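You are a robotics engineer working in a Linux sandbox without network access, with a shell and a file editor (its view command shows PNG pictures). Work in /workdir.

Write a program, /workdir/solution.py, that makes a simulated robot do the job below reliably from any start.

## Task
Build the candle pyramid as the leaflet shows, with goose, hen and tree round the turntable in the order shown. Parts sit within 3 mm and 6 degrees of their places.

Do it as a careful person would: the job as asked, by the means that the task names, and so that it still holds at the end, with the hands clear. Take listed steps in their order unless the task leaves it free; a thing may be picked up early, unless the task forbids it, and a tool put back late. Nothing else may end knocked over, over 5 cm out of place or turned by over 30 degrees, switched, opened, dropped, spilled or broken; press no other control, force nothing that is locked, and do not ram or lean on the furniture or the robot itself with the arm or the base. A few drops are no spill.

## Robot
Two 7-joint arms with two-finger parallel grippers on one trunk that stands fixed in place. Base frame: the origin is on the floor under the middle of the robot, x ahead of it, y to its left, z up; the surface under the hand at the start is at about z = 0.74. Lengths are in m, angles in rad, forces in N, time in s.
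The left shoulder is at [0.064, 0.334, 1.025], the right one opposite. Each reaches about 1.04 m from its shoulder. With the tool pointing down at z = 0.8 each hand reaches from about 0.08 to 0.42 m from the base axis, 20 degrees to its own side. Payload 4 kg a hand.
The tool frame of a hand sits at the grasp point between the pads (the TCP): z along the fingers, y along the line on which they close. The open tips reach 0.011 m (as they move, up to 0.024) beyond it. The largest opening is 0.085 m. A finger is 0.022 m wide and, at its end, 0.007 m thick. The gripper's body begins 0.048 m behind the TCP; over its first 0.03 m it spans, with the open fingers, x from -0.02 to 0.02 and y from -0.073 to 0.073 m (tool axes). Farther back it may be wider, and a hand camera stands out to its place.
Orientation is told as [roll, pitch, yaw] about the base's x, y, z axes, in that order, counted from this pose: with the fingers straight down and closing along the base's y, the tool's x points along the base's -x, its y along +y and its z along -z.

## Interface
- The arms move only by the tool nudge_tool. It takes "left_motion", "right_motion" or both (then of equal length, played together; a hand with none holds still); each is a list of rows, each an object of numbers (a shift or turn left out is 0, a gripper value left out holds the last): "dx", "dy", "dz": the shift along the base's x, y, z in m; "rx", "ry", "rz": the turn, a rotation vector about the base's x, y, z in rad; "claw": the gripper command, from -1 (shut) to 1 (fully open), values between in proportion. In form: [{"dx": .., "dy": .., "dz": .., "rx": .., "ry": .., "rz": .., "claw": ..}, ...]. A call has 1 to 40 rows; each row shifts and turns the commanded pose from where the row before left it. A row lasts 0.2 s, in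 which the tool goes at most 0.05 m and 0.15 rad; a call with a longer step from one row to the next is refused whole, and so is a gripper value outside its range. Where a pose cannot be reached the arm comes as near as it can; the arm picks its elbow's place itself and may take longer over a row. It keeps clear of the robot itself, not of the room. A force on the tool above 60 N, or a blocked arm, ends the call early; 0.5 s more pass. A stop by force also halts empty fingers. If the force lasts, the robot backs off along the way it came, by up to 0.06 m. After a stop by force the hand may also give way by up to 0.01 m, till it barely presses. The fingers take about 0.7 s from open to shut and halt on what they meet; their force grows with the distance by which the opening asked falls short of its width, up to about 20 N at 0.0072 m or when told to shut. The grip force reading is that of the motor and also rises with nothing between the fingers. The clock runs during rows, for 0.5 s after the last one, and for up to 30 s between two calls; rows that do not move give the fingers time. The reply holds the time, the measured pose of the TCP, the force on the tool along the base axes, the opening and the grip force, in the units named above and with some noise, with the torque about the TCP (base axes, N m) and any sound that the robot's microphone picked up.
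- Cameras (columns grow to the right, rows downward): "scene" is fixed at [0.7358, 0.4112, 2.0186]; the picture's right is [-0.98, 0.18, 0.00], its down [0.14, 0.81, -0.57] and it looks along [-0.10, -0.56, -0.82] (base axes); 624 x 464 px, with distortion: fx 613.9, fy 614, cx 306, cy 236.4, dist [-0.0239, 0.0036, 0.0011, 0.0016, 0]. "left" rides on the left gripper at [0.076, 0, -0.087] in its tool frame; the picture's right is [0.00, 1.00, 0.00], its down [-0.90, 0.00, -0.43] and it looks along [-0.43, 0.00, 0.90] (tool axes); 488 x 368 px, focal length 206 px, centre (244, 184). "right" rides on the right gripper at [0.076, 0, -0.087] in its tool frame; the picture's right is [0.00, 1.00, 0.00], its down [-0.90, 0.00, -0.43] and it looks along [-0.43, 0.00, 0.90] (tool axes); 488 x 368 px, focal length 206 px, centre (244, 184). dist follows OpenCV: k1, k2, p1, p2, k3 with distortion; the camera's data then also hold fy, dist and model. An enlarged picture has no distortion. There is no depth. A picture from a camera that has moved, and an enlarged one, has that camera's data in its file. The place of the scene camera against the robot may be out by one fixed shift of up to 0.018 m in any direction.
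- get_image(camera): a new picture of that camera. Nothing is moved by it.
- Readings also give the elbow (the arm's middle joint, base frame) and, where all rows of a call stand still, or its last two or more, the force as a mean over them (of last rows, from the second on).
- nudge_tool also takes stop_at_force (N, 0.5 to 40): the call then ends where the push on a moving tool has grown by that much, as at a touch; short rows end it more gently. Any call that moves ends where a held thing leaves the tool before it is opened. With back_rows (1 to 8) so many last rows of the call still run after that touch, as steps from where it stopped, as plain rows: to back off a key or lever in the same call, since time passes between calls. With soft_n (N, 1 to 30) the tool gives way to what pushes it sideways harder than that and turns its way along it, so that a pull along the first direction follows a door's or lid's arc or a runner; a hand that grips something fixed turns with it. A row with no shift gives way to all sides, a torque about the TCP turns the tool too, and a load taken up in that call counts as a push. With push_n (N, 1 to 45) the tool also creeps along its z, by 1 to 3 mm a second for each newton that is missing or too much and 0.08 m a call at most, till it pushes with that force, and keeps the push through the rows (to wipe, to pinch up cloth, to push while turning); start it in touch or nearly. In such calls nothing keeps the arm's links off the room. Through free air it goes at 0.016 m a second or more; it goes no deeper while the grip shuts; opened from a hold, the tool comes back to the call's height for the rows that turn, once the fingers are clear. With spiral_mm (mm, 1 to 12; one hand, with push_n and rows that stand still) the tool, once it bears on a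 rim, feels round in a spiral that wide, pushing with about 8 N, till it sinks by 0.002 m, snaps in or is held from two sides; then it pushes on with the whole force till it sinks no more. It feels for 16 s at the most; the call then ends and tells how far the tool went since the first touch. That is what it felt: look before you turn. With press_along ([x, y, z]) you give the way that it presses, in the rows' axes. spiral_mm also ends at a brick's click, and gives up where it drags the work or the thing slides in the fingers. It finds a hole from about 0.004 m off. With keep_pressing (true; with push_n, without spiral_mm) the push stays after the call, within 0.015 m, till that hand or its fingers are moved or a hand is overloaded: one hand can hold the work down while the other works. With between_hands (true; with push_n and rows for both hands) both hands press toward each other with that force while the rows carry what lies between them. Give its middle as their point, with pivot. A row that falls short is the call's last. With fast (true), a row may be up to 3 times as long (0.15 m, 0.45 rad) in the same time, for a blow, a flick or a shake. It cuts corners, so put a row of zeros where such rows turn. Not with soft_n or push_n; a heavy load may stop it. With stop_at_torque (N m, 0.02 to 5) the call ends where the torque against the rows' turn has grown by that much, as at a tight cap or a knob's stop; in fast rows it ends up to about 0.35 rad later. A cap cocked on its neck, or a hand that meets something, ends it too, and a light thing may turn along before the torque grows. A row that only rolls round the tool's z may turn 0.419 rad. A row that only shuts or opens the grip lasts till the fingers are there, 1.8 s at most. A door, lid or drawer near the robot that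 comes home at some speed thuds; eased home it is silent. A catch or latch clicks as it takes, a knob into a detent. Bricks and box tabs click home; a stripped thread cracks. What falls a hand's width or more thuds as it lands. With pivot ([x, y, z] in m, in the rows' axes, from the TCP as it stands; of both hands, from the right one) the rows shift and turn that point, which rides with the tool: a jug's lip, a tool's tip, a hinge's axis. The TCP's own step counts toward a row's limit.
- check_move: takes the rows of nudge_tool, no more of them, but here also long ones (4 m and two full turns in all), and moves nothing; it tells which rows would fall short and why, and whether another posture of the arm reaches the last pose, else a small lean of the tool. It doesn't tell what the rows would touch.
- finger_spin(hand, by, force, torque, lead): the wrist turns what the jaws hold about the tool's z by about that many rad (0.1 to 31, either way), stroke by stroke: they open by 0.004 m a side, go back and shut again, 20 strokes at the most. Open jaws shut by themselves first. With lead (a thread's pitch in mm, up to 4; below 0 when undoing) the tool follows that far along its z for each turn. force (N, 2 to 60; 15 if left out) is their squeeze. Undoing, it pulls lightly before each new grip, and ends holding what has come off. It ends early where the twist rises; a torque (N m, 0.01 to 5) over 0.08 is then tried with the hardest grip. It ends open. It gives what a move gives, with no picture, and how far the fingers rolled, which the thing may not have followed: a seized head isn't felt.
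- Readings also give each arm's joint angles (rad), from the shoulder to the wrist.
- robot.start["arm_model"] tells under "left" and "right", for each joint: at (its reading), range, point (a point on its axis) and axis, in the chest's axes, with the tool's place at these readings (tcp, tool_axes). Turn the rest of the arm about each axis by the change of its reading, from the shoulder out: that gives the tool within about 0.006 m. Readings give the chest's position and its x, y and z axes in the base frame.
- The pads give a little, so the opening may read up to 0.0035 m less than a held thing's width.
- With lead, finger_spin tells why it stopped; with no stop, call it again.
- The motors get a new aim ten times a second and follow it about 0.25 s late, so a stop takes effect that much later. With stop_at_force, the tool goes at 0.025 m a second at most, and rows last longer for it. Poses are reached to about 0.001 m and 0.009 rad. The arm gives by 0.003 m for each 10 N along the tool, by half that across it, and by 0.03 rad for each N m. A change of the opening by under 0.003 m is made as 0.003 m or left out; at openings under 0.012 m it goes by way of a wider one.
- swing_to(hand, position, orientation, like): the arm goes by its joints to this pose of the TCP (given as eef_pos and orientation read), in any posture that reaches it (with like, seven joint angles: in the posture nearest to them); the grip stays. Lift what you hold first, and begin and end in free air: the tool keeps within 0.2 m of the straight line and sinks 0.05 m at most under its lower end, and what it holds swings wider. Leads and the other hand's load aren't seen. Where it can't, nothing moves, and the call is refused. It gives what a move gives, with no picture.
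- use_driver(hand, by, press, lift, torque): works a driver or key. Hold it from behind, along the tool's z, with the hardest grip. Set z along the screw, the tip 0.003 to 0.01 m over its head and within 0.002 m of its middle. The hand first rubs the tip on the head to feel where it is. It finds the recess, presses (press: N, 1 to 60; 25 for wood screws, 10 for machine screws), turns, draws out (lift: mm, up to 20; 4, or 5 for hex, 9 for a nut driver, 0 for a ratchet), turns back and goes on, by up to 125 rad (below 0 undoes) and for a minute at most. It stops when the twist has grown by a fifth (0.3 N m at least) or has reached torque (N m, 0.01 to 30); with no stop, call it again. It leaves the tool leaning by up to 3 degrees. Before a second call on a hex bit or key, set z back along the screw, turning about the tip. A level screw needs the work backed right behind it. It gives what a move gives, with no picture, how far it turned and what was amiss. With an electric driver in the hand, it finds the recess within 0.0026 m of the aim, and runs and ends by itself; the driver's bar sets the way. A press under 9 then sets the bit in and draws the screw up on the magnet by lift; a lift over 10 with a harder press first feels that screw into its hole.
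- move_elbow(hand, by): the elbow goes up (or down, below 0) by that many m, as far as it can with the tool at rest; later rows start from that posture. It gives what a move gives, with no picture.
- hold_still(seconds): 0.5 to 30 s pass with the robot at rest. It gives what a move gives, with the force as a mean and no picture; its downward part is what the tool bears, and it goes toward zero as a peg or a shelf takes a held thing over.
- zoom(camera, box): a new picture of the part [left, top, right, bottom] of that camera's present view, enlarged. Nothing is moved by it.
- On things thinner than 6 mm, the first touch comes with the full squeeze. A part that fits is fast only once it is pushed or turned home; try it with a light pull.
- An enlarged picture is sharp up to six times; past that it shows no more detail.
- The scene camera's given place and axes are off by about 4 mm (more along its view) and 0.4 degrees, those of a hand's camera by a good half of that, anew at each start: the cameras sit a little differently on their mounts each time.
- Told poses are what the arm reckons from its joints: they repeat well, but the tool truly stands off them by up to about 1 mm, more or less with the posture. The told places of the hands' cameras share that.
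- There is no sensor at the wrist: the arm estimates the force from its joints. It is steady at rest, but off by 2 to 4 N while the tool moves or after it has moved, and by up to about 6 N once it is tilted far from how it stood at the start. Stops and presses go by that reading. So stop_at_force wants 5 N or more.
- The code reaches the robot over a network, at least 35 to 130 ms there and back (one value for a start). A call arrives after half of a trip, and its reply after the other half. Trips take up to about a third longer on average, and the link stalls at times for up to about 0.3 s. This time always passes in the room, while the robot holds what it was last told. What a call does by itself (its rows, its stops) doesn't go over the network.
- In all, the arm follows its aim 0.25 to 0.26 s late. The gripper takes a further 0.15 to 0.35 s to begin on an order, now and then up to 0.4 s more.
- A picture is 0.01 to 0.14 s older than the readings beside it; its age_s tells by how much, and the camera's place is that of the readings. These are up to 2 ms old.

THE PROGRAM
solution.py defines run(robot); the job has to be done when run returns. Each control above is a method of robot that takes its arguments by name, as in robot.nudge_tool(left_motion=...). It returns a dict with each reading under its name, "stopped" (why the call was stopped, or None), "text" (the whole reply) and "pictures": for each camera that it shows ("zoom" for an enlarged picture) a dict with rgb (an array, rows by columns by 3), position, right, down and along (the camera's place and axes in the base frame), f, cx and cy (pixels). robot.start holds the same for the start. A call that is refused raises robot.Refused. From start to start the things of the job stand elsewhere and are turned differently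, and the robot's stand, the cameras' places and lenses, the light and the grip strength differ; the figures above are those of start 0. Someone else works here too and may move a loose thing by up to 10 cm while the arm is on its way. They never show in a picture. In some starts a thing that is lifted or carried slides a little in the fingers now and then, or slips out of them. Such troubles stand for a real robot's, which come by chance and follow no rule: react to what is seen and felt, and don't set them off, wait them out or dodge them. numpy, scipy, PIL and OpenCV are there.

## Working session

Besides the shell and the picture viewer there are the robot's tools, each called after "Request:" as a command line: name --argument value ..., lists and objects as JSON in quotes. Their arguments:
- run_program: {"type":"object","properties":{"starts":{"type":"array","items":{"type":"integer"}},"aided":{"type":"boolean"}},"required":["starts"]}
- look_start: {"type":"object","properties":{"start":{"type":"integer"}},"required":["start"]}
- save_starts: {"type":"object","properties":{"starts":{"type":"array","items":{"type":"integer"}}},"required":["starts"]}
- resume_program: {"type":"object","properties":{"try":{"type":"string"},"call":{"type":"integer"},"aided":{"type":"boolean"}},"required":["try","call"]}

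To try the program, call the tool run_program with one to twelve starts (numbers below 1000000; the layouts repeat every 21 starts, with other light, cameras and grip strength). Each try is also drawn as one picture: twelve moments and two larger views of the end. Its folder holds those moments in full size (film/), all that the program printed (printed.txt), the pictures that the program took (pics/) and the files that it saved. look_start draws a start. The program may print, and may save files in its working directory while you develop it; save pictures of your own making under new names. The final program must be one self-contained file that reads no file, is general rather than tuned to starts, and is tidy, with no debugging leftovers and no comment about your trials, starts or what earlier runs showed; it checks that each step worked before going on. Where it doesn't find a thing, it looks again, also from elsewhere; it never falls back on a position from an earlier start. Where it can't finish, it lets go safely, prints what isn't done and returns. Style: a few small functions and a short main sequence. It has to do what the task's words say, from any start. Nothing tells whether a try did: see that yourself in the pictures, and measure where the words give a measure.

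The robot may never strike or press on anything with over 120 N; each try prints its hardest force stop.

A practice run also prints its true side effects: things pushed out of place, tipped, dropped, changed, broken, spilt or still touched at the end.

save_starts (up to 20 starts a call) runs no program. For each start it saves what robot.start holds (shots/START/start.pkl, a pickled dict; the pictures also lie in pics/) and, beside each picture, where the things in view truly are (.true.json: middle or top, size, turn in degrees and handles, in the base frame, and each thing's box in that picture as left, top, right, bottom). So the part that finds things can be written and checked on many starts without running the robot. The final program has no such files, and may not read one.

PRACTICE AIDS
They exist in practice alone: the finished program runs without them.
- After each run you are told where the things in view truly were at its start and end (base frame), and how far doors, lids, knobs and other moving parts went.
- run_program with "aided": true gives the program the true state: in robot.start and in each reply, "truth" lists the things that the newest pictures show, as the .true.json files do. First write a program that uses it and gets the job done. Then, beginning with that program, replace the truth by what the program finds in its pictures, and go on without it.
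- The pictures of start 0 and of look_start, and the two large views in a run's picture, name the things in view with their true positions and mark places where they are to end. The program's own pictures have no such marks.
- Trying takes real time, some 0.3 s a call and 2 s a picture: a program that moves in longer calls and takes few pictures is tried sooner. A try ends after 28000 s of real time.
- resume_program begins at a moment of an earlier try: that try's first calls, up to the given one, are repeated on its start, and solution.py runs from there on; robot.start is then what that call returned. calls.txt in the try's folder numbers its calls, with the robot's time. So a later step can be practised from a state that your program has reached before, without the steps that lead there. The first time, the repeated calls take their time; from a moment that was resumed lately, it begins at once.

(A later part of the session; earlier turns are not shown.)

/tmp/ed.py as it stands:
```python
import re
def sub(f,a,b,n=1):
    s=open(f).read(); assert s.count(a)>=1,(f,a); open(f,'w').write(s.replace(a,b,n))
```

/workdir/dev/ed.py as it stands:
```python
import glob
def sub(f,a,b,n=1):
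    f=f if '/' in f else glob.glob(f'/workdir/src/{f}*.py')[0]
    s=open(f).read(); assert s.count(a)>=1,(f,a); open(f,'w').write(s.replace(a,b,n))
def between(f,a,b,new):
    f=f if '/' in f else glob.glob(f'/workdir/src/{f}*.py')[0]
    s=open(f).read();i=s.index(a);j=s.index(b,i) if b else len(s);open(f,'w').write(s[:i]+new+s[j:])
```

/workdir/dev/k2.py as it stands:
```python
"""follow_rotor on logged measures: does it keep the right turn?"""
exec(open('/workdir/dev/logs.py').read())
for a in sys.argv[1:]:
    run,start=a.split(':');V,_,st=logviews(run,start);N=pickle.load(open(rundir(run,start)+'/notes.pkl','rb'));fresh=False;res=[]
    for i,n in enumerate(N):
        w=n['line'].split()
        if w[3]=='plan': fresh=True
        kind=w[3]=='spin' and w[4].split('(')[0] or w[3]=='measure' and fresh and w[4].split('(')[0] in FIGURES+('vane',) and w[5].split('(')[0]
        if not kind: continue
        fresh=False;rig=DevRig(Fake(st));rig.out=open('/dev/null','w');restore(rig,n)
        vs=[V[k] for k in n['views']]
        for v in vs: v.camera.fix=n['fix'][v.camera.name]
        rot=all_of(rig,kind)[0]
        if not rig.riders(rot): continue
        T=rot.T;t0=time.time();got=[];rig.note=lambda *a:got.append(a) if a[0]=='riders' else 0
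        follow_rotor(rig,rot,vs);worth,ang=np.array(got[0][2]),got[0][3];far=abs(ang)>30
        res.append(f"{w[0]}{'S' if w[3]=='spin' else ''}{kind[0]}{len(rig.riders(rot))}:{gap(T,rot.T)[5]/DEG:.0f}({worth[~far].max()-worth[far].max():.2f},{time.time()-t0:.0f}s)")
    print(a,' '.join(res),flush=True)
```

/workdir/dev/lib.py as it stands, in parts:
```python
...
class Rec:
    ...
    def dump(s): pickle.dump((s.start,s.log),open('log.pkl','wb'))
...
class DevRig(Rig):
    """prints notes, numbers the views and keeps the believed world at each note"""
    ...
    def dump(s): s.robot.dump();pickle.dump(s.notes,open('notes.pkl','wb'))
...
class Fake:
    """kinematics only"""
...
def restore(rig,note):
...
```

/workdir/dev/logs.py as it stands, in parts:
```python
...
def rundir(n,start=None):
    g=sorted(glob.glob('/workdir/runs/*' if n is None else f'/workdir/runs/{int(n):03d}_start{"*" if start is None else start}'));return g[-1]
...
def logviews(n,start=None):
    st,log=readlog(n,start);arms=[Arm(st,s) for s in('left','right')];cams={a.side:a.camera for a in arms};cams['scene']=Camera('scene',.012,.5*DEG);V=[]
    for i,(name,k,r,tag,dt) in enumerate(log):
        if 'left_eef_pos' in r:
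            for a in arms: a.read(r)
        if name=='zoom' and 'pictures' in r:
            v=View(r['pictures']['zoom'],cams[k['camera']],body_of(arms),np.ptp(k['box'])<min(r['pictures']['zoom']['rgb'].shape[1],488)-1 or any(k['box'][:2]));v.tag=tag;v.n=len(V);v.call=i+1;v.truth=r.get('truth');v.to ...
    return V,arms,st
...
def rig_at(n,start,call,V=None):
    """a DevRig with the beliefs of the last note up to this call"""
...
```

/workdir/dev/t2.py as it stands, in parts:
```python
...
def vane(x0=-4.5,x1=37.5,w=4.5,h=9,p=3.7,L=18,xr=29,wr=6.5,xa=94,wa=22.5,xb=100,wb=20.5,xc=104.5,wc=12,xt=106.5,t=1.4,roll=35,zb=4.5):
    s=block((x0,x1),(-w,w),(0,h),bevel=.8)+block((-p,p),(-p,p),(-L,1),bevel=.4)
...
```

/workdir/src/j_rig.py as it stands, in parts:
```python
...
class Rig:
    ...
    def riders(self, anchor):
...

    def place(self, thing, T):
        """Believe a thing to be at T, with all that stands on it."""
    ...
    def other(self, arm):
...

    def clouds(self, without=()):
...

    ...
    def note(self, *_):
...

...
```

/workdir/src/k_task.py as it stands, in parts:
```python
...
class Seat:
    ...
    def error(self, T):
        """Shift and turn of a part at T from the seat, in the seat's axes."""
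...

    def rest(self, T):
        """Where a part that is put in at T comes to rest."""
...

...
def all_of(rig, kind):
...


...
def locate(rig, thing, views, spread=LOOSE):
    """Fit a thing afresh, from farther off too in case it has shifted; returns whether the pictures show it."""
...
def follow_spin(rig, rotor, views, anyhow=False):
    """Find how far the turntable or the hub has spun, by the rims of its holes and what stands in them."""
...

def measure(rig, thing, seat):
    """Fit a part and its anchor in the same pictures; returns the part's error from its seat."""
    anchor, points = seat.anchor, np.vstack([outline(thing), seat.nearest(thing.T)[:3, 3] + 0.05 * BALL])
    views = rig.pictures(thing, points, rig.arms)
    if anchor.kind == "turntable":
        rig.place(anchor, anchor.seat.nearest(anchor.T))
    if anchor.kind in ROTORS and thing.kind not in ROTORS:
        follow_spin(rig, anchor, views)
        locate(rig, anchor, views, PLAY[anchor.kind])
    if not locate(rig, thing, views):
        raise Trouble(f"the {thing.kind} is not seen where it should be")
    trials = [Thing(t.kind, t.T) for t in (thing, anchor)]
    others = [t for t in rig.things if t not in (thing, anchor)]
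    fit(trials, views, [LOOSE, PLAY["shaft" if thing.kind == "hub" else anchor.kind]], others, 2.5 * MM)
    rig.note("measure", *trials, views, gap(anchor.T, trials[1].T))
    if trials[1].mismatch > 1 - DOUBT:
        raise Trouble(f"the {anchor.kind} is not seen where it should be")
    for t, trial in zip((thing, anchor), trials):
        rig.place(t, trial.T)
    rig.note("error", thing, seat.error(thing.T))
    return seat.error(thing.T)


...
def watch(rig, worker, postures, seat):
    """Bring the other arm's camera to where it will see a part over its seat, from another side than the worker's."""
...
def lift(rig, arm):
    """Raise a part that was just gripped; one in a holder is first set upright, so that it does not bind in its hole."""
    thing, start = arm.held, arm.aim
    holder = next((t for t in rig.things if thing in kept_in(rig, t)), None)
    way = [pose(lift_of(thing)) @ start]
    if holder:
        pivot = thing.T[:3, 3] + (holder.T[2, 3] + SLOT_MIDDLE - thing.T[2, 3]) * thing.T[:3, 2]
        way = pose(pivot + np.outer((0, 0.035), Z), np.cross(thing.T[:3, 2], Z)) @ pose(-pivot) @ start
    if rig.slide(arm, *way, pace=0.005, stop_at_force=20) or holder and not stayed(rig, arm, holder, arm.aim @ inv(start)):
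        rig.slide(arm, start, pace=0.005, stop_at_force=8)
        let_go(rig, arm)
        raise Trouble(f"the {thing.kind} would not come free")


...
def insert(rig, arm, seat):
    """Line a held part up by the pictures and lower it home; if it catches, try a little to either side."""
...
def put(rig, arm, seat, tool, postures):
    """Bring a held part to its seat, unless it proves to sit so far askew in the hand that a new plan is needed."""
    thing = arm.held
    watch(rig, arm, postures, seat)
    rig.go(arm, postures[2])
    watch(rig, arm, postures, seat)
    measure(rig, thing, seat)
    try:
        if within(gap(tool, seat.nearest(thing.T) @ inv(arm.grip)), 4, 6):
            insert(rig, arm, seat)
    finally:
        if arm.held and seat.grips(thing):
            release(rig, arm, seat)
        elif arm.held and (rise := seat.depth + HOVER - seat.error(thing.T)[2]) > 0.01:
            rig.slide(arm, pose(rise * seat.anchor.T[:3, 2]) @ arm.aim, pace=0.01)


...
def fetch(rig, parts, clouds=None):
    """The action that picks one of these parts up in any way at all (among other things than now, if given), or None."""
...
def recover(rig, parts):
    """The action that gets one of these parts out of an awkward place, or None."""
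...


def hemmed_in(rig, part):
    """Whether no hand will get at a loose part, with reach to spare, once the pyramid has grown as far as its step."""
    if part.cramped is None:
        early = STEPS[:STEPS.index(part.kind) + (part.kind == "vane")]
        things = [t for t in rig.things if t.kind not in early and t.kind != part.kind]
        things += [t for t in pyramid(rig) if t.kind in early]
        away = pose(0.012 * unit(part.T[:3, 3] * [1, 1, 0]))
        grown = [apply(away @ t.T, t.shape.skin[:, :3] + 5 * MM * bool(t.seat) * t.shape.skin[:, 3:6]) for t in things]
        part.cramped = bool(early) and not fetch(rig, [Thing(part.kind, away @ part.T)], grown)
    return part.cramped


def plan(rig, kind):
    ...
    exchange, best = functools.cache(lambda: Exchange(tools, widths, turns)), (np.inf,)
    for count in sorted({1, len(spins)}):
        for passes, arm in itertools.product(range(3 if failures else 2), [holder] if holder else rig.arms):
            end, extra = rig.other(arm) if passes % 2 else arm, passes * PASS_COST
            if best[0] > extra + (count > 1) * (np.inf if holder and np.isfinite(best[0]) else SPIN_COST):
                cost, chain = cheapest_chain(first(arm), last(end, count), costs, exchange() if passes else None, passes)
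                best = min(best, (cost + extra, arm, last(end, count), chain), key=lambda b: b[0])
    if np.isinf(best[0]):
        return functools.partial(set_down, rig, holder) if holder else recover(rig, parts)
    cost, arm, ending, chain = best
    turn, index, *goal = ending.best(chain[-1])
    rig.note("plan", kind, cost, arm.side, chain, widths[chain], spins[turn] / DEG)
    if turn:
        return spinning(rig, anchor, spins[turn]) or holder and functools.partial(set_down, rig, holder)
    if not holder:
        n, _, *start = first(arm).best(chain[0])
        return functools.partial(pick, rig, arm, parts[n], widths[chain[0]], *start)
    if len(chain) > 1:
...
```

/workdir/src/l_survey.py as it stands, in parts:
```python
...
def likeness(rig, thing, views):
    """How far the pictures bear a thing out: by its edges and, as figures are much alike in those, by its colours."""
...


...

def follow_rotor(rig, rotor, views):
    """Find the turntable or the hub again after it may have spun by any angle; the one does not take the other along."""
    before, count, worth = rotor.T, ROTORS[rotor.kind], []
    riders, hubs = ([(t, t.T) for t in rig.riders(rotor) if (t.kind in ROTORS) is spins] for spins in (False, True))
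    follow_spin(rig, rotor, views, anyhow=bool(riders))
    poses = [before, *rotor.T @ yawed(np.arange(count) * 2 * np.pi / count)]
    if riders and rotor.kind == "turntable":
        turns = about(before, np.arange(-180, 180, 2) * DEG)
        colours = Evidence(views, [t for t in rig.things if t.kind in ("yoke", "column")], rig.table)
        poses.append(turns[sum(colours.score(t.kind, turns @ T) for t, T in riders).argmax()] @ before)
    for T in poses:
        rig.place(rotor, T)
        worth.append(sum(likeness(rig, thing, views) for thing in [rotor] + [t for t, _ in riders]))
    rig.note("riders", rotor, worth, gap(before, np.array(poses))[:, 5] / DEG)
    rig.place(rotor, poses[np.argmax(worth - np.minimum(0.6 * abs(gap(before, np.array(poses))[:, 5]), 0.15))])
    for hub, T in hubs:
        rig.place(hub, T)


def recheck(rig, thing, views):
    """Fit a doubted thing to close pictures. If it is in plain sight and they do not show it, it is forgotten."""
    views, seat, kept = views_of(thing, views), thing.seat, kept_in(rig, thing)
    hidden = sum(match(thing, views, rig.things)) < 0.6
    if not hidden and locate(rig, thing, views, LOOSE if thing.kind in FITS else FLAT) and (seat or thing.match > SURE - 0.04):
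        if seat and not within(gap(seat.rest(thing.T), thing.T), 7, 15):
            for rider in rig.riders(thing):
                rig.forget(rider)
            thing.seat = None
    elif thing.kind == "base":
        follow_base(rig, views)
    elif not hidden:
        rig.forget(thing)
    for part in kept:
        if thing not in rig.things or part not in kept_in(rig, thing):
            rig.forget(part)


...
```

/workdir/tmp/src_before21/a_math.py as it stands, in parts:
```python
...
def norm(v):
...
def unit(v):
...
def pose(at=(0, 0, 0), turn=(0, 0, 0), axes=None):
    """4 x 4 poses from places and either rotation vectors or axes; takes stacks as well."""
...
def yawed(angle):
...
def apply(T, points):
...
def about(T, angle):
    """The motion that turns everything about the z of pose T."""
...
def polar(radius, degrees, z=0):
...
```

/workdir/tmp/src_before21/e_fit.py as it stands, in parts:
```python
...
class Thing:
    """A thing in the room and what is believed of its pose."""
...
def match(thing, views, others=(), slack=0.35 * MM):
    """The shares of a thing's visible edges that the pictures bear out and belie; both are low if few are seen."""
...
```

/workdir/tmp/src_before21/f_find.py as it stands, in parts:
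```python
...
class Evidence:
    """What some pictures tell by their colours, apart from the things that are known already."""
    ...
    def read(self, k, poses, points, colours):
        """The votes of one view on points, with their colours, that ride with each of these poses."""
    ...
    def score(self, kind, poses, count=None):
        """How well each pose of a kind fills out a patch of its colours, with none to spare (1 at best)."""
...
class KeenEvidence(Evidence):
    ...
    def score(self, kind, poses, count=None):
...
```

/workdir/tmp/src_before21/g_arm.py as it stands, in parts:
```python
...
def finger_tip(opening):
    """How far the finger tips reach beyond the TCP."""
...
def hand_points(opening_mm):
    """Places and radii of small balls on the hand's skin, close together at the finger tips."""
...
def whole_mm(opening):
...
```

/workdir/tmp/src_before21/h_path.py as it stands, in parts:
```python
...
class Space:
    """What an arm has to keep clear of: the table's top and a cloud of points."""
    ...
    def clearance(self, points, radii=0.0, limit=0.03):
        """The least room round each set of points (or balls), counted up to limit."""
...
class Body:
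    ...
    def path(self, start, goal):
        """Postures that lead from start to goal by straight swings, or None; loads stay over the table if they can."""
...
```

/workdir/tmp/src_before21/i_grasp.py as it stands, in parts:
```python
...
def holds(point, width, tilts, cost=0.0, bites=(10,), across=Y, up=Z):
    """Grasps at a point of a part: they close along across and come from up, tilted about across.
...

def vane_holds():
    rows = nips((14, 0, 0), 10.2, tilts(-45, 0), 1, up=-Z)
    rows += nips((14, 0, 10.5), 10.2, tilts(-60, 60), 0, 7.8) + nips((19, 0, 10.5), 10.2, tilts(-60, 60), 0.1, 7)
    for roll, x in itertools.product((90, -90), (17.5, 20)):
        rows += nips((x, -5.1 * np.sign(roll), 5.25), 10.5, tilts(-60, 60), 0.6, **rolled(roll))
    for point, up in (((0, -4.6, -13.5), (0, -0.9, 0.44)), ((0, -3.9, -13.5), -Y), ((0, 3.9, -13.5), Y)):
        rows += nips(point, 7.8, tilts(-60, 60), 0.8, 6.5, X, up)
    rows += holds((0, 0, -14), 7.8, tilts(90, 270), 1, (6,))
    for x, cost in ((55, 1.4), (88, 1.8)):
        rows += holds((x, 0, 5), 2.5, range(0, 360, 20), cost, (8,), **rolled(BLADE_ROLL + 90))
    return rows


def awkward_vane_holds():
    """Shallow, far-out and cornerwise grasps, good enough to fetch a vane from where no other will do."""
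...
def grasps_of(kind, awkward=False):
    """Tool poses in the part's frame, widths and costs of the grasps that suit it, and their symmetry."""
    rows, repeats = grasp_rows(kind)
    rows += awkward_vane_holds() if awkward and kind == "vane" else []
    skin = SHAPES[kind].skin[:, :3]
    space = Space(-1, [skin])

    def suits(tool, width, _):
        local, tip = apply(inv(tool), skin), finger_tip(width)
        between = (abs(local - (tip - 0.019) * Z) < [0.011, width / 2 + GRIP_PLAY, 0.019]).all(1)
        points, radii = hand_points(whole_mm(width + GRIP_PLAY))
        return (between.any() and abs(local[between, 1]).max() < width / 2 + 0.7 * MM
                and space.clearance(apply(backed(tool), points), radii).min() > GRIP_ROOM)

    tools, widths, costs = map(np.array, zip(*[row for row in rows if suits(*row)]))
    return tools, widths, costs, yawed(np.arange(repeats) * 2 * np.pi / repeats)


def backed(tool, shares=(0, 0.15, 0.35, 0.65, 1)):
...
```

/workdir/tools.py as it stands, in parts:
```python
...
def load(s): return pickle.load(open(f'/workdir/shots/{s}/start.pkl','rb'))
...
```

```bash
cd /workdir && export OPENBLAS_NUM_THREADS=1; cat > dev/k3.py <<'E'
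"""per-seat occupancy on logged measures"""
exec(open('/workdir/dev/logs.py').read())
rows=[]
for a in sys.argv[2:]:
    run,start=a.split(':');V,_,st=logviews(run,start);N=pickle.load(open(rundir(run,start)+'/notes.pkl','rb'));fresh=False;res=[]
    for i,n in enumerate(N):
        w=n['line'].split()
        if w[3]=='plan': fresh=True
        kind=w[3]=='spin' and w[4].split('(')[0] or w[3]=='measure' and fresh and w[4].startswith('vane') and w[5].split('(')[0]
        if kind!='hub': continue
        fresh=False;rig=DevRig(Fake(st));rig.out=open('/dev/null','w');restore(rig,n)
        vs=[V[k] for k in n['views']]
        for v in vs: v.camera.fix=n['fix'][v.camera.name]
        rot=all_of(rig,kind)[0];R=rig.riders(rot)
        if not R: continue
        if w[3]=='spin': locate(rig,rot,vs,PLAY['hub'])
        occ=np.array([any(norm(t.seat.local[:3,3]-polar(HOLE_CIRCLE,x,28.1)*MM)<MM for t in R) for x in SIXTHS])
        if a=='21:40' and 740<int(w[0])<800: occ=np.roll(occ,-1)
        six=[Thing('vane',rot.T@pose(polar(HOLE_CIRCLE,x,28.1)*MM,Z*x*DEG)@VANE_SAG) for x in SIXTHS];others=[t for t in rig.things if t not in R]
        t0=time.time();A=[match(t,vs,others+six,1.5*MM) for t in six];A2=[match(t,vs,others+six,.7*MM) for t in six];t1=time.time()
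        ev=Evidence(vs,others,rig.table);C=ev.score('vane',np.array([t.T for t in six]));t2=time.time()
        for t in six: fit([t],vs,[LOOSE*[.5,.5,.5,.8,.8,.8]],others+[s for s in six if s is not t])
        B=[(t.match,t.mismatch) for t in six]
        rows.append((a,w[0],w[3],occ,np.array(A),np.array(A2),np.array(B),C,(t1-t0,t2-t1,time.time()-t2)))
pickle.dump(rows,open(sys.argv[1],'wb'))
E
timeout 550 python3 dev/k3.py tmp/k3a.pkl 21:40 21:33 21:34 21:38 19:31 & timeout 550 python3 dev/k3.py tmp/k3b.pkl 20:27 20:28 20:29 19:53 19:56; wait
cat > dev/k4.py <<'E'
import pickle,numpy as np
np.set_printoptions(precision=2,suppress=True,linewidth=200)
R=pickle.load(open('tmp/k3a.pkl','rb'))+pickle.load(open('tmp/k3b.pkl','rb'))
def margin(occ,p): 
    s=[p[np.roll(occ,k)].sum() for k in range(6) if k==0 or (np.roll(occ,k)!=occ).any()];return s[0]-max(s[1:])
F={'A':lambda r:r[4][:,0]-r[4][:,1],'A2':lambda r:r[5][:,0]-.7*r[5][:,1],'B':lambda r:r[6][:,0]-r[6][:,1],'C':lambda r:r[7],'BC':lambda r:r[6][:,0]-r[6][:,1]+r[7],'AC':lambda r:r[4][:,0]-r[4][:,1]+r[7]}
for k,f in F.items():
    m=np.array([margin(r[3],f(r)) for r in R]);print(k,len(m),np.sort(m)[:12],np.median(m))
print(np.mean([r[8] for r in R],0))
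for r in R:
    if margin(r[3],F['B'](r))<.2 or r[0]=='21:40' and int(r[1])>740: print(r[:3],r[3]*1,r[6][:,0],r[6].sum(1),r[7])
E
python3 dev/k4.py
```

```text
A 70 [-0.09 -0.02  0.35  0.39  0.46  0.49  0.53  0.54  0.54  0.55  0.56  0.57] 0.9034311961642214
A2 70 [-0.1   0.03  0.03  0.03  0.18  0.18  0.24  0.26  0.28  0.33  0.33  0.33] 0.6228849741579138
B 70 [0.64 0.72 0.73 0.75 0.76 0.79 0.84 0.91 0.92 0.92 0.93 0.93] 1.1461591504583712
C 70 [0.01 0.01 0.01 0.02 0.03 0.07 0.07 0.08 0.08 0.09 0.1  0.11] 0.2530592835927804
BC 70 [0.67 0.73 0.81 0.99 1.01 1.07 1.08 1.09 1.09 1.11 1.11 1.17] 1.475629494049163
AC 70 [0.05 0.47 0.55 0.62 0.63 0.66 0.69 0.71 0.73 0.8  0.8  0.81] 1.182228374499576
[0.16 0.19 0.55]
('21:40', '742', 'spin') [1 1 1 1 0 1] [0.89 0.9  0.83 0.77 0.21 0.89] [0.97 0.97 0.97 0.96 0.97 0.97] [-0.03 -0.03  0.24  0.09 -0.3   0.14]
('21:40', '778', 'measure') [1 1 1 1 0 1] [0.78 0.48 0.62 0.85 0.15 0.89] [0.94 0.78 0.73 0.92 0.95 0.96] [ 0.39  0.    0.   -0.01 -0.27  0.46]
('21:40', '782', 'measure') [1 1 1 1 0 1] [0.82 0.54 0.64 0.85 0.15 0.9 ] [0.94 0.77 0.73 0.92 0.95 0.96] [ 0.3   0.    0.   -0.01 -0.27  0.42]
('21:40', '864', 'measure') [1 1 1 1 1 0] [0.65 0.87 0.82 0.8  0.88 0.13] [0.98 0.96 0.94 0.96 0.97 0.97] [-0.    0.   -0.01  0.12  0.13 -0.34]
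```

```bash
cd /workdir && export OPENBLAS_NUM_THREADS=1; python3 - <<'E'
import sys;sys.path.insert(0,'dev')
from ed import *
between('l_survey','def follow_rotor(','def recheck(','''def follow_turntable(rig, turntable, views):
    """Find the turntable again after it may have spun by any angle; it does not take the hub along."""
    before, worth = turntable.T, []
    figures, hubs = ([(t, t.T) for t in rig.riders(turntable) if (t.kind == "hub") is wanted] for wanted in (False, True))
    follow_spin(rig, turntable, views, anyhow=bool(figures))
    poses = [before, *turntable.T @ yawed(np.arange(3) * 120 * DEG)]
    if figures:
        turns = about(before, np.arange(-180, 180, 2) * DEG)
        colours = Evidence(views, [t for t in rig.things if t.kind in ("yoke", "column")], rig.table)
        poses.append(turns[sum(colours.score(t.kind, turns @ T) for t, T in figures).argmax()] @ before)
    for T in poses:
        rig.place(turntable, T)
        worth.append(sum(likeness(rig, thing, views) for thing in [turntable] + [t for t, _ in figures]))
    rig.note("riders", turntable, worth, gap(before, np.array(poses))[:, 5] / DEG)
    rig.place(turntable, poses[np.argmax(worth - np.minimum(0.6 * abs(gap(before, np.array(poses))[:, 5]), 0.15))])
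    for hub, T in hubs:
        rig.place(hub, T)


def follow_hub(rig, hub, views):
    """Find the hub again after it may have spun by any angle: first its holes, then which of them have a vane."""
    follow_spin(rig, hub, views)
    if (vanes := rig.riders(hub)) and locate(rig, hub, views, PLAY["hub"]):
        turns, others = about(hub.T, np.arange(6) * 60 * DEG), [t for t in rig.things if t not in vanes]
        six = [Thing("vane", T) for T in turns @ vanes[0].seat.rest(vanes[0].T)]
        taken = np.array([np.argmin([norm((vane.T - t.T)[:3, 3]) for t in six]) for vane in vanes])
        for trial in six:
            fit([trial], views, [0.7 * LOOSE], others + [t for t in six if t is not trial])
        seen = np.array([trial.match - trial.mismatch for trial in six])
        turn = max(range(6), key=lambda k: seen[(taken + k) % 6].sum() - 0.3 * bool(k))
        rig.note("vanes", hub, seen.round(2), taken, turn)
        rig.place(hub, turns[turn] @ hub.T)


def follow_rotor(rig, rotor, views):
    (follow_hub if rotor.kind == "hub" else follow_turntable)(rig, rotor, views)


''')
sub('k_task','def measure(rig, thing, seat):\n    """Fit a part and its anchor in the same pictures; returns the part\'s error from its seat."""',
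 'def measure(rig, thing, seat, afresh=False):\n    """Fit a part and its anchor (which, afresh, may have spun) in the same pictures; returns the part\'s error."""')
sub('k_task','''        follow_spin(rig, anchor, views)
        locate(''','''        (follow_rotor if afresh else follow_spin)(rig, anchor, views)
        locate(''')
sub('k_task','''    watch(rig, arm, postures, seat)
    measure(rig, thing, seat)
    try:''','''    watch(rig, arm, postures, seat)
    measure(rig, thing, seat, afresh=True)
    try:''')
s=open('dev/k2.py').read()
i=s.index('        T=rot.T;t0')
s=s[:i]+'''        T=rot.T;t0=time.time();follow_rotor(rig,rot,vs);res.append(f"{gap(T,rot.T)[5]/DEG:.0f}")
        k=CHANCE.uniform(-180,180);T=rot.T;rig.place(rot,T@yawed(k*DEG));follow_rotor(rig,rot,vs);e=gap(T,rot.T)[5]/DEG
        res[-1]+=f"/{e:.0f}"+(f"({w[0]}{kind[0]}{len(rig.riders(rot))} {k:.0f})" if abs(e)>5 else '')
    print(a,' '.join(res),flush=True)
'''
open('dev/k2.py','w').write(s)
E
timeout 550 python3 dev/k2.py 21:40 21:33 21:34 21:38 19:31 > tmp/o1.txt & timeout 550 python3 dev/k2.py 20:27 20:28 20:29 19:53 19:56; wait; cat tmp/o1.txt
```

```text
20:27 0/-2 0/-0 0/0 -0/-0 -0/0 0/-0 -0/-140(582h3 -140) 0/-0 0/0
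20:28 0/-1 0/-1 0/2 -0/-0 -0/-0 -0/-102(564h3 139) 0/-0 -1/-1 0/-2 0/-0
20:29 0/0 0/-0 0/1 -0/0 -0/0 -0/0 0/0 -0/-4 -0/80(705h5 81)
19:53 0/1 0/-1 0/0 -0/0 -0/-0 0/-1 -0/-0 0/0 -0/-0 -0/0
19:56 0/0 0/-1 0/0 -0/-0 -0/-120(673h3 -104) -1/0 0/0 0/-0 -1/1 0/0 0/-0
21:40 0/-0 0/-0 0/1 -0/0 -0/-0 0/-0 0/0 -57/-0 -60/-0 -60/0 -0/-0
21:33 0/0 0/3 -0/0 0/0 -0/-0 0/0 -1/-1 0/-1
21:34 0/-2 0/0 -0/0 -0/-0 -1/0 0/0 0/0 0/-0
21:38 0/-0 0/-2 -0/-0 0/-0 0/0 -0/-0 0/-0 0/-1 0/-1 -0/0
19:31 0/-1 0/0 0/-0 0/-0 0/-0 0/180(694h4 171) -0/0
```

```bash
cd /workdir && cat dev/runner.py; echo ------; cat dev/exp1.py | cut -c1-220; tail -3 runs/021_start30/calls.txt; grep -n "295\.\|296\.\|297\." runs/021_start30/calls.txt; grep -n "RESTS" -B1 -A6 src/f_find.py | sed -n 1,30p
```

```text
import os
os.environ['OPENBLAS_NUM_THREADS']='1'
exec(open('/workdir/dev/lib.py').read())
import traceback
class Enough(Exception): pass
class CappedRig(DevRig):
    def note(s,*a):
        DevRig.note(s,*a)
        s.troubles=getattr(s,'troubles',0)+(a[0]=='trouble')
        if s.troubles>=MAX_TROUBLES or time.time()-s.w0>60*MAX_MINUTES: s.troubles=-99;s.w0=time.time();raise Enough
MAX_TROUBLES,MAX_MINUTES=7,75
def run(robot):
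    rig=CappedRig(Rec(robot));rig.w0=time.time()
    try:
        build(rig);rig.note('end',undone(rig))
        print('undone',undone(rig))
    except Enough: print('cut short; undone',undone(rig))
    except Exception: traceback.print_exc(file=sys.stdout)
    finally: rig.dump()
------
import os
os.environ['OPENBLAS_NUM_THREADS']='1'
exec(open('/workdir/dev/lib.py').read())
import traceback
class Enough(Exception): pass
class CappedRig(DevRig):
    def note(s,*a):
        DevRig.note(s,*a)
        s.troubles=getattr(s,'troubles',0)+(a[0]=='trouble')
        if s.troubles>=MAX_TROUBLES or time.time()-s.w0>60*MAX_MINUTES: s.troubles=-99;s.w0=time.time();raise Enough
MAX_TROUBLES,MAX_MINUTES=12,36
def attempt(rig,name,f):
    rig.note('EXP',name)
    try:
        a=f()
        if a is None: rig.note('EXP no plan');return False
        a();return True
    except Trouble as t:
        rig.note('trouble',t)
        try: review(rig)
        except Trouble as t: rig.note('trouble',t)
        return False
def lying(rig): return sorted([t for t in all_of(rig,'vane') if t.T[2,2]<.8],key=lambda t:-t.T[0,3])
def corner_fetch(rig,part):
    global grasps_of
    real=grasps_of;tools,widths,costs,turns=real('vane',True);keep=(widths>12.5*MM)
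    grasps_of=lambda k,a=False:(tools[keep],widths[keep],costs[keep],turns) if a else real(k)
    try: return fetch(rig,[part])
    finally: grasps_of=real
def lay(rig):
    if rig.holder():
        arm=rig.holder();rig.slide(arm,pose(.05*Z)@arm.aim);t=arm.held;b=t.T;locate(rig,t,rig.pictures(t,outline(t,1.5),[arm]))
        attempt(rig,'set_down',lambda:(lambda:set_down(rig,arm)))
def look(rig): attempt(rig,'review',lambda:(lambda:review(rig)))
def shift(rig,things,d,yaw=0):
    c=things[0].T[:3,3].copy()
    for t in things: rig.place(t,pose(c+np.r_[d,0],Z*yaw*DEG)@pose(-c)@t.T)
    rig.note('EXP shifted',things[0],np.array(d))
def with_parts(rig,kind):
    h=all_of(rig,kind)[0]
    return [h]+[t for t in rig.things if norm((h.T@SLOTS[kind][1]-t.T)[:,:3,3]).min()<5*MM]
def inject(table):
    global advance,insert
    real,real_insert=advance,insert
    def adv(rig):
        k=due(rig)[0]
        if not rig.holder() and ('move',k) in table: table.pop(('move',k))(rig)
        real(rig)
    def ins(rig,arm,seat):
        if table.pop(('drop',arm.held.kind),None):
            rig.note('EXP drop');rig.robot.nudge_tool(**{arm.side+'_motion':[{'claw':.3},{},{}]});rig.slide(arm,opening=0)
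        real_insert(rig,arm,seat)
    advance,insert=adv,ins
def run(robot):
    rig=CappedRig(Rec(robot));rig.w0=time.time();n=int(os.getcwd().split('start')[-1].split('/')[0].split('_')[0])%21 if 'start' in os.getcwd() else -1
    try:
        survey(rig)
        if n<0:
            far=lying(rig)[0].T[:2,3];n=15 if norm(far-[.87,-.2])<.04 else 16 if norm(far-[.87,.36])<.04 else 3
        rig.note('EXP layout',n,[t.T[:3,3] for t in lying(rig)])
        if n==15:
            attempt(rig,'rake far',lambda:raking(rig,lying(rig)[0]));look(rig)
            for t in lying(rig)[-2:]:
                attempt(rig,'corner',lambda:corner_fetch(rig,t) if t in rig.things else None);lay(rig)
            look(rig)
            inject({('move','turntable'):lambda r:shift(r,all_of(r,'turntable'),(.05,-.06),20),('move','hen'):lambda r:shift(r,[r.things[0]],(-.04,.05),15)})
        elif n==16:
            attempt(rig,'fetch far',lambda:fetch(rig,[lying(rig)[0]]));lay(rig);look(rig)
            attempt(rig,'rake',lambda:raking(rig,lying(rig)[0]));look(rig)
            shift(rig,with_parts(rig,'stand'),(.05,.05),10)
            for _ in range(2):
                if attempt(rig,'fetch column',lambda:fetch(rig,all_of(rig,'column'))) and rig.holder(): break
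            lay(rig);look(rig)
            inject({('drop','goose'):1})
        else:
            attempt(rig,'rake far',lambda:raking(rig,lying(rig)[0]));look(rig)
            inject({('move','goose'):lambda r:shift(r,all_of(r,'goose'),(.06,.06),40),('drop','hen'):1,('drop','column'):1})
        build(rig);rig.note('end',undone(rig))
        print('undone',undone(rig))
    except Enough: print('cut short; undone',undone(rig))
    except Exception: traceback.print_exc(file=sys.stdout)
    finally: rig.dump()
261 415.1 s zoom
262 415.3 s zoom
263 415.4 s zoom
162:162 295.0 s nudge_tool
163:163 296.0 s swing_to
5-# Which way is up, in a part's own frame, when it lies at rest. Whatever is not listed stands flat.
6:BIRD_RESTS = (Z, Z, Y, -Y, (1, 0, 0.15), (-0.6, 0, -0.1))
7:RESTS = {"turntable": (Z, (0.31, 0, 0.95), (0.95, 0, -0.33)), "yoke": (Z,), "column": (X, Z), "candle": (X, Z),
8:         "hub": (Z, Z, X, (0.67, 0, -0.74)), "tree": (Z, X), "goose": BIRD_RESTS, "hen": BIRD_RESTS,
9-         "vane": ((0, -0.91, 0.42), (0.14, -0.99, 0.06), (-0.19, -0.6, 0.78), (-0.08, 0.53, -0.85), (0, 0.9, -0.3),
10-                  (0.25, -0.4, 0.88))}
11-TELLING = {"turntable": RED, "yoke": RED, "hub": RED, "hen": RED, "goose": GREEN, "tree": GREEN, "candle": YELLOW}
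12-# A point (mm) and an axis about which half a turn leaves a thing looking much the same.
13-LOOKALIKES = {"rack": (20 * X, Z), "goose": (Z, Z), "hen": (Z, Z), "vane": (5 * Z, X), "column": (65 * Z, X),
14-              "candle": (37 * Z, X)}
--
249-    """Random poses at rest or leaning, each with a point of its most telling colour where that colour is seen."""
250:    skin, colour, loose = SHAPES[kind].skin, TELLING.get(kind, WOOD), kind in RESTS
251-    step = max(4 * MM, radius / 110)
252-    cells = evidence.table.cells(centre, radius, step, np.arange(0.005, 0.055, 0.012))
253-    cells[:, 2] += evidence.ground[evidence.under(cells)] - evidence.table.height
254-    chance = evidence.at(cells, colour, 0) ** 4 + 1e-12
255-    cells = cells[CHANCE.choice(len(cells), count, p=chance / chance.sum())]
256:    ups = CHANCE.choice(unit(RESTS.get(kind, [Z])), count)
257-    ups = unit(ups + loose * CHANCE.normal(size=ups.shape) * CHANCE.choice([0.02, 0.1, 0.25], (count, 1)))
258-    poses = yawed(CHANCE.uniform(0, 2 * np.pi, count)) @ pose(turn=unit(np.cross(ups, Z)) * np.arccos(ups[:, 2:]))
259-    marks = CHANCE.choice(skin[skin[:, 6] == colour, :3], count)
260-    poses = pose(cells + CHANCE.uniform(-step, step, cells.shape) / 2) @ poses @ pose(-marks)
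261-    lift = evidence.lift(kind, poses)
262-    poses[:, 2, 3] -= np.where(CHANCE.random(count) < 0.3, np.minimum(lift, 0), lift)
--
277-    """Let each pose climb to the best score near it by random steps; returns poses and scores."""
278:    middle, every, loose = SHAPES[kind].skin[:, :3].mean(0), np.arange(len(poses)), kind in RESTS
279-    freedom = np.repeat([1, 1 / SHAPES[kind].radius], 3) * (1 if loose else np.array([1, 1, 0, 0, 0, 1]))
280-    for size in np.geomspace(8 * MM, 1 * MM, 11):
```

```bash
cd /workdir && export OPENBLAS_NUM_THREADS=1; python3 - <<'E'
import sys;sys.path.insert(0,'dev')
from ed import *
sub('k_task','''def hemmed_in(rig, part):''','''def clearing(rig, part):
    """The action that picks up a loose neighbour which keeps the hands from a part, or None."""
    middle = apply(part.T, part.shape.middle[None])
    gaps = {t: norm(apply(t.T, t.shape.skin[:, :3]) - middle).min() for t in rig.things if t.kind in FITS and not t.seat}
    blockers = sorted((t for t in gaps if t is not part and gaps[t] < 0.1), key=gaps.get, reverse=True)
    if not part.failures or not blockers or not fetch(rig, [part], rig.clouds([part] + blockers)):
        return None
    for thing in list(blockers):
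        if fetch(rig, [part], rig.clouds([part] + [t for t in blockers if t is not thing])):
            blockers.remove(thing)
    return next(filter(None, (fetch(rig, [thing]) for thing in blockers[::-1])), None)


def hemmed_in(rig, part):''')
sub('k_task','''        return functools.partial(set_down, rig, holder) if holder else recover(rig, parts)
''','''        if holder:
            return functools.partial(set_down, rig, holder)
        return recover(rig, parts) or next(filter(None, (clearing(rig, part) for part in parts)), None)
''')
E
cat > dev/k5.py <<'E'
exec(open('/workdir/dev/logs.py').read())
rig=rig_at(21,30,187);hen=all_of(rig,'hen')[0];hen.failures=1;t0=time.time()
a=clearing(rig,hen);print(a and (a.args[2].kind,a.args[2].T[:3,3]),time.time()-t0)
E
timeout 300 python3 dev/k5.py; cat dev/f1.py | cut -c1-200; grep -n "def base_\|def turntable\|\"base\"\|\"turntable\"" src/c_shapes.py; sed -n 1,45p src/c_shapes.py
```

```text
0 t=0 c=1 plan hen 999 any None [0.022] 0
None 0.8923513889312744
"""dry run on saved worlds: python3 dev/f1.py "[0,1]" """
exec(open('/workdir/dev/lib2.py').read())
import traceback
def locate(rig,thing,views): return True
def follow_spin(*a,**k): pass
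def measure(rig,thing,seat): return seat.error(thing.T)
Rig.pictures=lambda *a: []
def stayed(*a): return True
_slide=Rig.slide
def slide(s,arm,*g,opening=None,**k):
    if opening==0: opening=s.want
    return _slide(s,arm,*g,opening=opening,**k)
Rig.slide=slide
_close=close_on
def close_on(rig,arm,thing,width,tool): rig.want=width;return _close(rig,arm,thing,width,tool)
for s in eval(sys.argv[1]):
    rig=fake_rig(s);out=[];T0=time.time();plans=[]
    rig.note=lambda *a: plans.append(a) if a[0]=='plan' else None
    t0=time.time();H=[t for t in rig.things if t.kind in STEPS and hemmed_in(rig,t)];out.append(f'hemmed {[t.kind for t in H]} {time.time()-t0:.0f}s')
    for t in H:
        try:
            a=fetch(rig,[t])
            if not a: raise Trouble('cannot fetch')
            a();set_down(rig,rig.holder());out.append(f'->{t.T[:2,3].round(2)}')
        except Trouble as e:
            out.append(f'**{e}**')
            for a in rig.arms: a.held=None
    for n in range(150):
        todo=[k for k in undone(rig) if any(not t.seat for t in all_of(rig,k))]
        if not todo: break
        kind=todo[0];t0=time.time();plans.clear()
        try:
            action=plan(rig,kind)
            if not action: raise Trouble('no plan')
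            name=action.func.__name__;p=plans[-1] if plans else (0,0,0,'-');t1=time.time()-t0
            action()
            if name not in('put','pick') or p[2]>(6.5 if kind=='vane' else 2.5) or time.time()-t0>8: out.append(f"{kind[:4]}:{name[:4]}{p[3][0]}({p[2]:.1f}"+(f",{p[6]:.0f}d" if name=='spin' else '')+(
        except Trouble as e:
            out.append(f'**{kind} FAIL {e} {time.time()-t0:.0f}s**')
            t=next((a.held for a in rig.arms if a.held),None) or next(t for t in all_of(rig,kind) if not t.seat)
            for a in rig.arms: a.held=None
            st=free_seats(rig,kind)[0];t.T=st.poses()[0];t.seat=st
    print(s,f'cpu {time.time()-T0:.0f} sim {rig.robot.clock:.0f}',' '.join(out),flush=True)
20:def base_shape():
33:def turntable_shape():
107:    "base": base_shape(), "turntable": turntable_shape(), "column": column_shape(), "yoke": yoke_shape(),


# ---------------------------------------------------------------- the kit (z up, origin under the middle)

THIRDS = (90, 210, 330)
SIXTHS = range(0, 360, 60)
SOCKET_CIRCLE, CUP_CIRCLE, RING_CIRCLE, HOLE_CIRCLE = 74, 94, 34, 21
BLADE_ROLL = 32


def rounded(radius, top, bevel):
    a = np.arange(0, 91, 30) * DEG
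    return list(zip(radius - bevel + bevel * np.cos(a), top - bevel + bevel * np.sin(a)))


def square_rim(half, z, at):
    return np.array([[-half, -half, z], [half, -half, z], [half, half, z], [-half, half, z]]) + at


def base_shape():
    solids = lathe([(118, 0), (118, 8.5)], sides=64, spacing=4)
    solids += lathe([(116.7, 12.8), (116.7, 18.3)], RED, sides=64, spacing=4)
    solids += lathe([(114, 17.3)] + rounded(114, 30, 2), sides=64, spacing=4) + lathe([(13, 30), (13, 46)], OTHER)
    rims = [round_rim(5.8, 46)]
    for a in THIRDS:
        socket, cup = polar(SOCKET_CIRCLE, a), polar(CUP_CIRCLE, a + 180)
        solids += lathe([(12, 30), (12, 43.8)], RED, socket)
        solids += lathe([(17, 30), (17, 31), (10.7, 31), (10.7, 48)], OTHER, cup)
        rims += [round_rim(6.7, 43.8, socket), round_rim(8.4, 48, cup)]
    return Shape(solids, rims)


def turntable_shape():
    solids = lathe([(2.7, 0), (4, 1.3), (4, 16)]) + lathe([(52, 16), (52, 22)], sides=48)
    solids += lathe([(4, 22), (4, 162.7), (2.7, 164)])
    rings = polar(RING_CIRCLE, THIRDS)
    for ring in rings:
        solids += lathe([(14.7, 22), (14.7, 26)], RED, ring)
    return Shape(solids, [round_rim(11.6, 26, ring) for ring in rings])


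def column_shape():
    return Shape(lathe([(3.7, 0), (5, 1.4), (5, 12), (9.5, 12), (9.5, 17), (6.3, 22), (8.2, 27.5), (6.1, 36), (7.2, 50),
                        (7.7, 64), (7.4, 80), (6.4, 96), (8.2, 102), (6.3, 107), (9.5, 112), (9.5, 117.5), (5, 117.5),
                        (5, 129.6), (3.7, 131)]))
```

```bash
cd /workdir && sed -n 45,117p src/c_shapes.py; sed -n 1,60p src/b_solid.py | grep -n "def \|skin" 
```

```text
                        (5, 129.6), (3.7, 131)]))


def yoke_shape():
    solids, holes = lathe([(16.2, 0), (16.2, 12)], RED), [(6.8, (0, 0, 0))]
    for a in THIRDS:
        solids += lathe([(14.9, 0), (14.9, 12)], RED, polar(SOCKET_CIRCLE, a))
        solids += block((0, SOCKET_CIRCLE), (-9, 9), (-0.1, 12.1), RED, 1.5, yawed(a * DEG))
        holes.append((7.1, polar(SOCKET_CIRCLE, a)))
    return Shape(solids, [round_rim(r, z, at, way) for r, at in holes for z, way in ((12, 1), (0, -1))])


def hub_shape():
    solids = lathe([(12, 0), (12, 6)]) + lathe([(31, 6)] + rounded(31, 28.1, 1), sides=48)
    solids += lathe([(7.9, 28.1), (7, 32.1), (7.9, 37), (7.9, 47.1), (2, 54)], RED)
    return Shape(solids, [rim(apply(yawed(k * DEG), square_rim(4.2, 28.1, X * HOLE_CIRCLE))) for k in SIXTHS])


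def vane_shape():
    outline = [(27.9, 7.9), (93, 22.8), (98.5, 20.9), (102.8, 12.4), (106, 3)]
    blade = np.array([(x, k * y, j * 1.27) for x, y in outline for k in (1, -1) for j in (1, -1)])
    return Shape(block((-4.3, 37.7), (-5.1, 5.1), (0, 10.5), bevel=1, spacing=1.5)
                 + block((-3.9, 3.9), (-3.9, 3.9), (-19, 1), bevel=0.5, spacing=1.5)
                 + [Solid(apply(pose(5 * Z, X * BLADE_ROLL * DEG), blade), spacing=2)])


def foot(stem, top):
    return lathe([(11, 0.6), (11, 5.9)], GREEN) + lathe([(stem, 5.9), (stem, top)], OTHER)


def bird_shape(colour, head, features):
    solids = foot(2.3, 14) + egg((-1, 0, 21), (14, 8.5, 9), colour) + egg((9.4, 0, head), 4.1, colour)
    solids += taper((6.8, 0, 25), (9.4, 0, head), (4, 2.9), colour)
    solids += taper((12.4, 0, head), (16.6, 0, head - 1), (1.8, 0.7), OTHER)
    return Shape(solids + features)


def stand_shape():
    solids = block((-55, 55), (-80, 80), (0, 13.7), bevel=2, spacing=4)
    for at in grid((-30, 30), (-55, 0, 55), [0]):
        solids += lathe([(12, 13.7), (12, 27)], at=at)
    return Shape(solids)


def rack_shape():
    solids = block((-20, 60), (-160, 160), (0, 11.7), bevel=2, spacing=4)
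    solids += block((31.5, 38.5), (-160, 160), (11.7, 33), bevel=1, spacing=3)
    pitches = np.arange(-2.5, 3) * 55
    for y in pitches:
        solids += block((-8.4, 8.4), (y - 8.4, y + 8.4), (11.7, 31.8), bevel=0.5)
    return Shape(solids, [rim(square_rim(4.2, 31.8, y * Y)) for y in pitches])


def tripod_shape():
    solids = []
    for a in THIRDS:
        solids += lathe([(12, 0), (12, 14)], at=polar(SOCKET_CIRCLE, a))
        solids += block((0, SOCKET_CIRCLE), (-6, 6), (0, 4), place=yawed(a * DEG))
    return Shape(solids)


SHAPES = {
    "base": base_shape(), "turntable": turntable_shape(), "column": column_shape(), "yoke": yoke_shape(),
    "hub": hub_shape(), "vane": vane_shape(), "stand": stand_shape(), "rack": rack_shape(), "tripod": tripod_shape(),
    "candle": Shape(lathe([(6, 0), (7, 1), (7, 71), (3.4, 75)], YELLOW)),
    "goose": bird_shape(WHITE, 46, taper((-10, 0, 23), (-16.4, 0, 27.7), (6, 0.8), WHITE)),
    "hen": bird_shape(RED, 34.2, taper((-10, 0, 23), (-16, 0, 36), (4.9, 1.6), OTHER) + egg((8.9, 0, 38.6), 2.3, RED)),
    "tree": Shape(foot(2.7, 25) + egg((0, 0, 37), (13.4, 13.4, 13.6), GREEN)),
    "block": Shape(block((-40, 40), (-40, 40), (0, 16), bevel=2, spacing=4) + lathe([(16, 16), (16, 32)]),
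                   [round_rim(5, 32)]),
    "leaflet": Shape([Solid([(x, y, z) for x, z in ((0, 0), (-3, 5), (150, 264), (155, 262), (195, 0))
                             for y in (-210, 210)], OTHER, 8)]),
}
9:    """A convex piece with its faces, points along its edges and points on its skin."""
11:    def __init__(self, corners, colour=WOOD, spacing=2.5):
24:        self.skin = skin_points(points[hull.simplices], normals, spacing * MM)
27:def edge_points(start, end, left, right, sharp):
36:def skin_points(triangles, normals, spacing):
46:def lathe(profile, colour=WOOD, at=(0, 0, 0), sides=24, spacing=2.5):
60:def block(xs, ys, zs, colour=WOOD, bevel=0.0, place=np.eye(4), spacing=2.5):
```

```bash
cd /workdir && export OPENBLAS_NUM_THREADS=1; python3 - <<'E'
import sys;sys.path.insert(0,'dev')
from ed import *
sub('i_grasp','''def vane_holds():''','''def awkward_bird_holds(kind):
    """Shallow grasps from all round on any two spots of a bird that lie opposite each other."""
    skin = SHAPES[kind].skin
    a, b = np.random.default_rng(2).choice(skin[skin[:, 6] != OTHER], (2, 400000))
    middles, spans = (a + b)[:, :3] / 2 / MM, (a - b)[:, :3] / MM
    lines = unit(spans + 1e-9)
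    square = np.minimum((a[:, 3:6] * lines).sum(1), -(b[:, 3:6] * lines).sum(1)) * (lines @ [0.3, 0.5, 0.8] > 0)
    best = np.argsort(-square)[:(square > 0.95).sum()]
    best = best[np.unique(np.round(np.c_[middles / 8, 2.2 * lines])[best], axis=0, return_index=True)[1]]
    return [row for k in best for row in holds(middles[k], norm(spans[k]), range(0, 360, 30), 3 + 20 * (1 - square[k]),
                                               (4,), lines[k], np.cross(lines[k], [0.1, 1, 0.01]))]


def vane_holds():''')
sub('i_grasp','''    rows += awkward_vane_holds() if awkward and kind == "vane" else []
''','''    if awkward:
        rows += awkward_vane_holds() if kind == "vane" else awkward_bird_holds(kind) if kind in ("goose", "hen") else []
''')
E
cat > dev/k5.py <<'E'
exec(open('/workdir/dev/logs.py').read())
for k in('goose','hen'):
    t0=time.time();print(k,len(awkward_bird_holds(k)),time.time()-t0);t,w,c,_=grasps_of(k,True);print(len(grasps_of(k)[0]),len(t),time.time()-t0,np.unique(np.round(w*1000),return_counts=True))
rig=rig_at(21,30,187);hen=all_of(rig,'hen')[0];hen.failures=1;t0=time.time()
print(fetch(rig,[hen]))
a=clearing(rig,hen);print(a and (a.args[2].kind,a.args[2].T[:3,3]),time.time()-t0)
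E
timeout 300 python3 dev/k5.py
```

```text
goose 3696 0.4546353816986084
112 641 4.2234649658203125 (array([ 8., 15., 16., 17., 21., 22., 26., 29., 50., 51.]), array([ 58,   4,  36, 131,  16, 338,   4,  22,   8,  24]))
hen 3528 0.5490255355834961
156 588 3.500774383544922 (array([ 8., 15., 16., 17., 21., 22.]), array([ 18,   4,  30, 188,  16, 332]))
0 t=0 c=0 plan hen 999 any None [0.022] 0
None
0 t=0 c=0 plan hen 999 any None [0.022] 0
None 0.11521196365356445
```

```bash
cd /workdir && export OPENBLAS_NUM_THREADS=1; cat > dev/k5.py <<'E'
exec(open('/workdir/dev/logs.py').read())
rig=rig_at(21,30,187);hen=all_of(rig,'hen')[0];hen.failures=1;t0=time.time()
st=all_of(rig,'stand')[0];print((inv(st.T)@hen.T).round(3))
t,w,c,_=grasps_of('hen',True);T=hen.T@t
sp=Space(rig.table.height,rig.clouds([hen]+all_of(rig,'column')+all_of(rig,'candle')))
out=[]
for k in np.nonzero(T[:,2,2]<-.3)[0]:
    p,r=hand_points(whole_mm(w[k]+GRIP_PLAY));out.append((sp.clearance(apply(backed(T[k]),p),r,.01).min()*1000,w[k]*1000,*(apply(t[k],finger_tip(w[k])*Z[None])[0]*1000),*t[k,:3,1],*t[k,:3,2]))
out=np.array(out);print(len(out));print(out[np.argsort(-out[:,0])][:14].round(1))
print([ (x.kind,round(norm(apply(x.T,x.shape.skin[:,:3])-hen.T[:3,3]).min(),3)) for x in rig.things if x.kind in('column','candle','yoke','block','tripod')])
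E
timeout 300 python3 dev/k5.py
```

```text
[[-0.322 -0.152  0.934 -0.048]
 [ 0.752  0.559  0.35  -0.039]
 [-0.575  0.815 -0.066  0.025]
 [ 0.     0.     0.     1.   ]]
148
[[ 1.  22.   0.  -3.5  5.  -1.  -0.  -0.   0.  -0.9  0.5]
 [ 0.9 21.8 -0.2 -1.4  5.2  1.  -0.2 -0.  -0.1 -0.5  0.9]
 [ 0.9 22.   0.  -2.8  5.8  1.   0.   0.   0.  -0.7  0.7]
 [ 0.9 21.8 -0.4 -2.8  3.7  1.  -0.2 -0.  -0.1 -0.9  0.5]
 [ 0.9 22.   0.  -3.9  4.  -1.  -0.  -0.   0.  -1.   0.3]
 [ 0.8 21.8 -0.2 -1.4  5.2 -1.   0.2  0.  -0.1 -0.5  0.9]
 [ 0.8 21.9  2.1 -1.3  7.4 -0.6 -0.8  0.1  0.5 -0.3  0.8]
 [ 0.7 21.8  3.  -4.1  1.4  0.8  0.6  0.   0.6 -0.8  0. ]
 [ 0.7 21.9  2.1 -1.3  7.4  0.6  0.8 -0.1  0.5 -0.3  0.8]
 [ 0.7 22.   0.  -4.   3.   1.   0.   0.   0.  -1.  -0. ]
 [ 0.7 21.9  1.1 -1.1  4.7 -0.7 -0.7 -0.   0.3 -0.4  0.9]
 [ 0.7 21.8  1.8 -2.5  4.8 -0.8 -0.6 -0.   0.3 -0.4  0.9]
 [ 0.7 22.   0.  -3.9  4.   1.   0.   0.   0.  -1.   0.3]
 [ 0.7 21.9  2.5 -2.5  1.2  0.7  0.7  0.   0.7 -0.7 -0. ]]
[('column', np.float64(0.016)), ('column', np.float64(0.033)), ('column', np.float64(0.086)), ('candle', np.float64(0.072)), ('candle', np.float64(0.08)), ('candle', np.float64(0.115)), ('yoke', np.float64(0.136)), ('block', np.float64(0.095)), ('tripod', np.float64(0.121))]
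```

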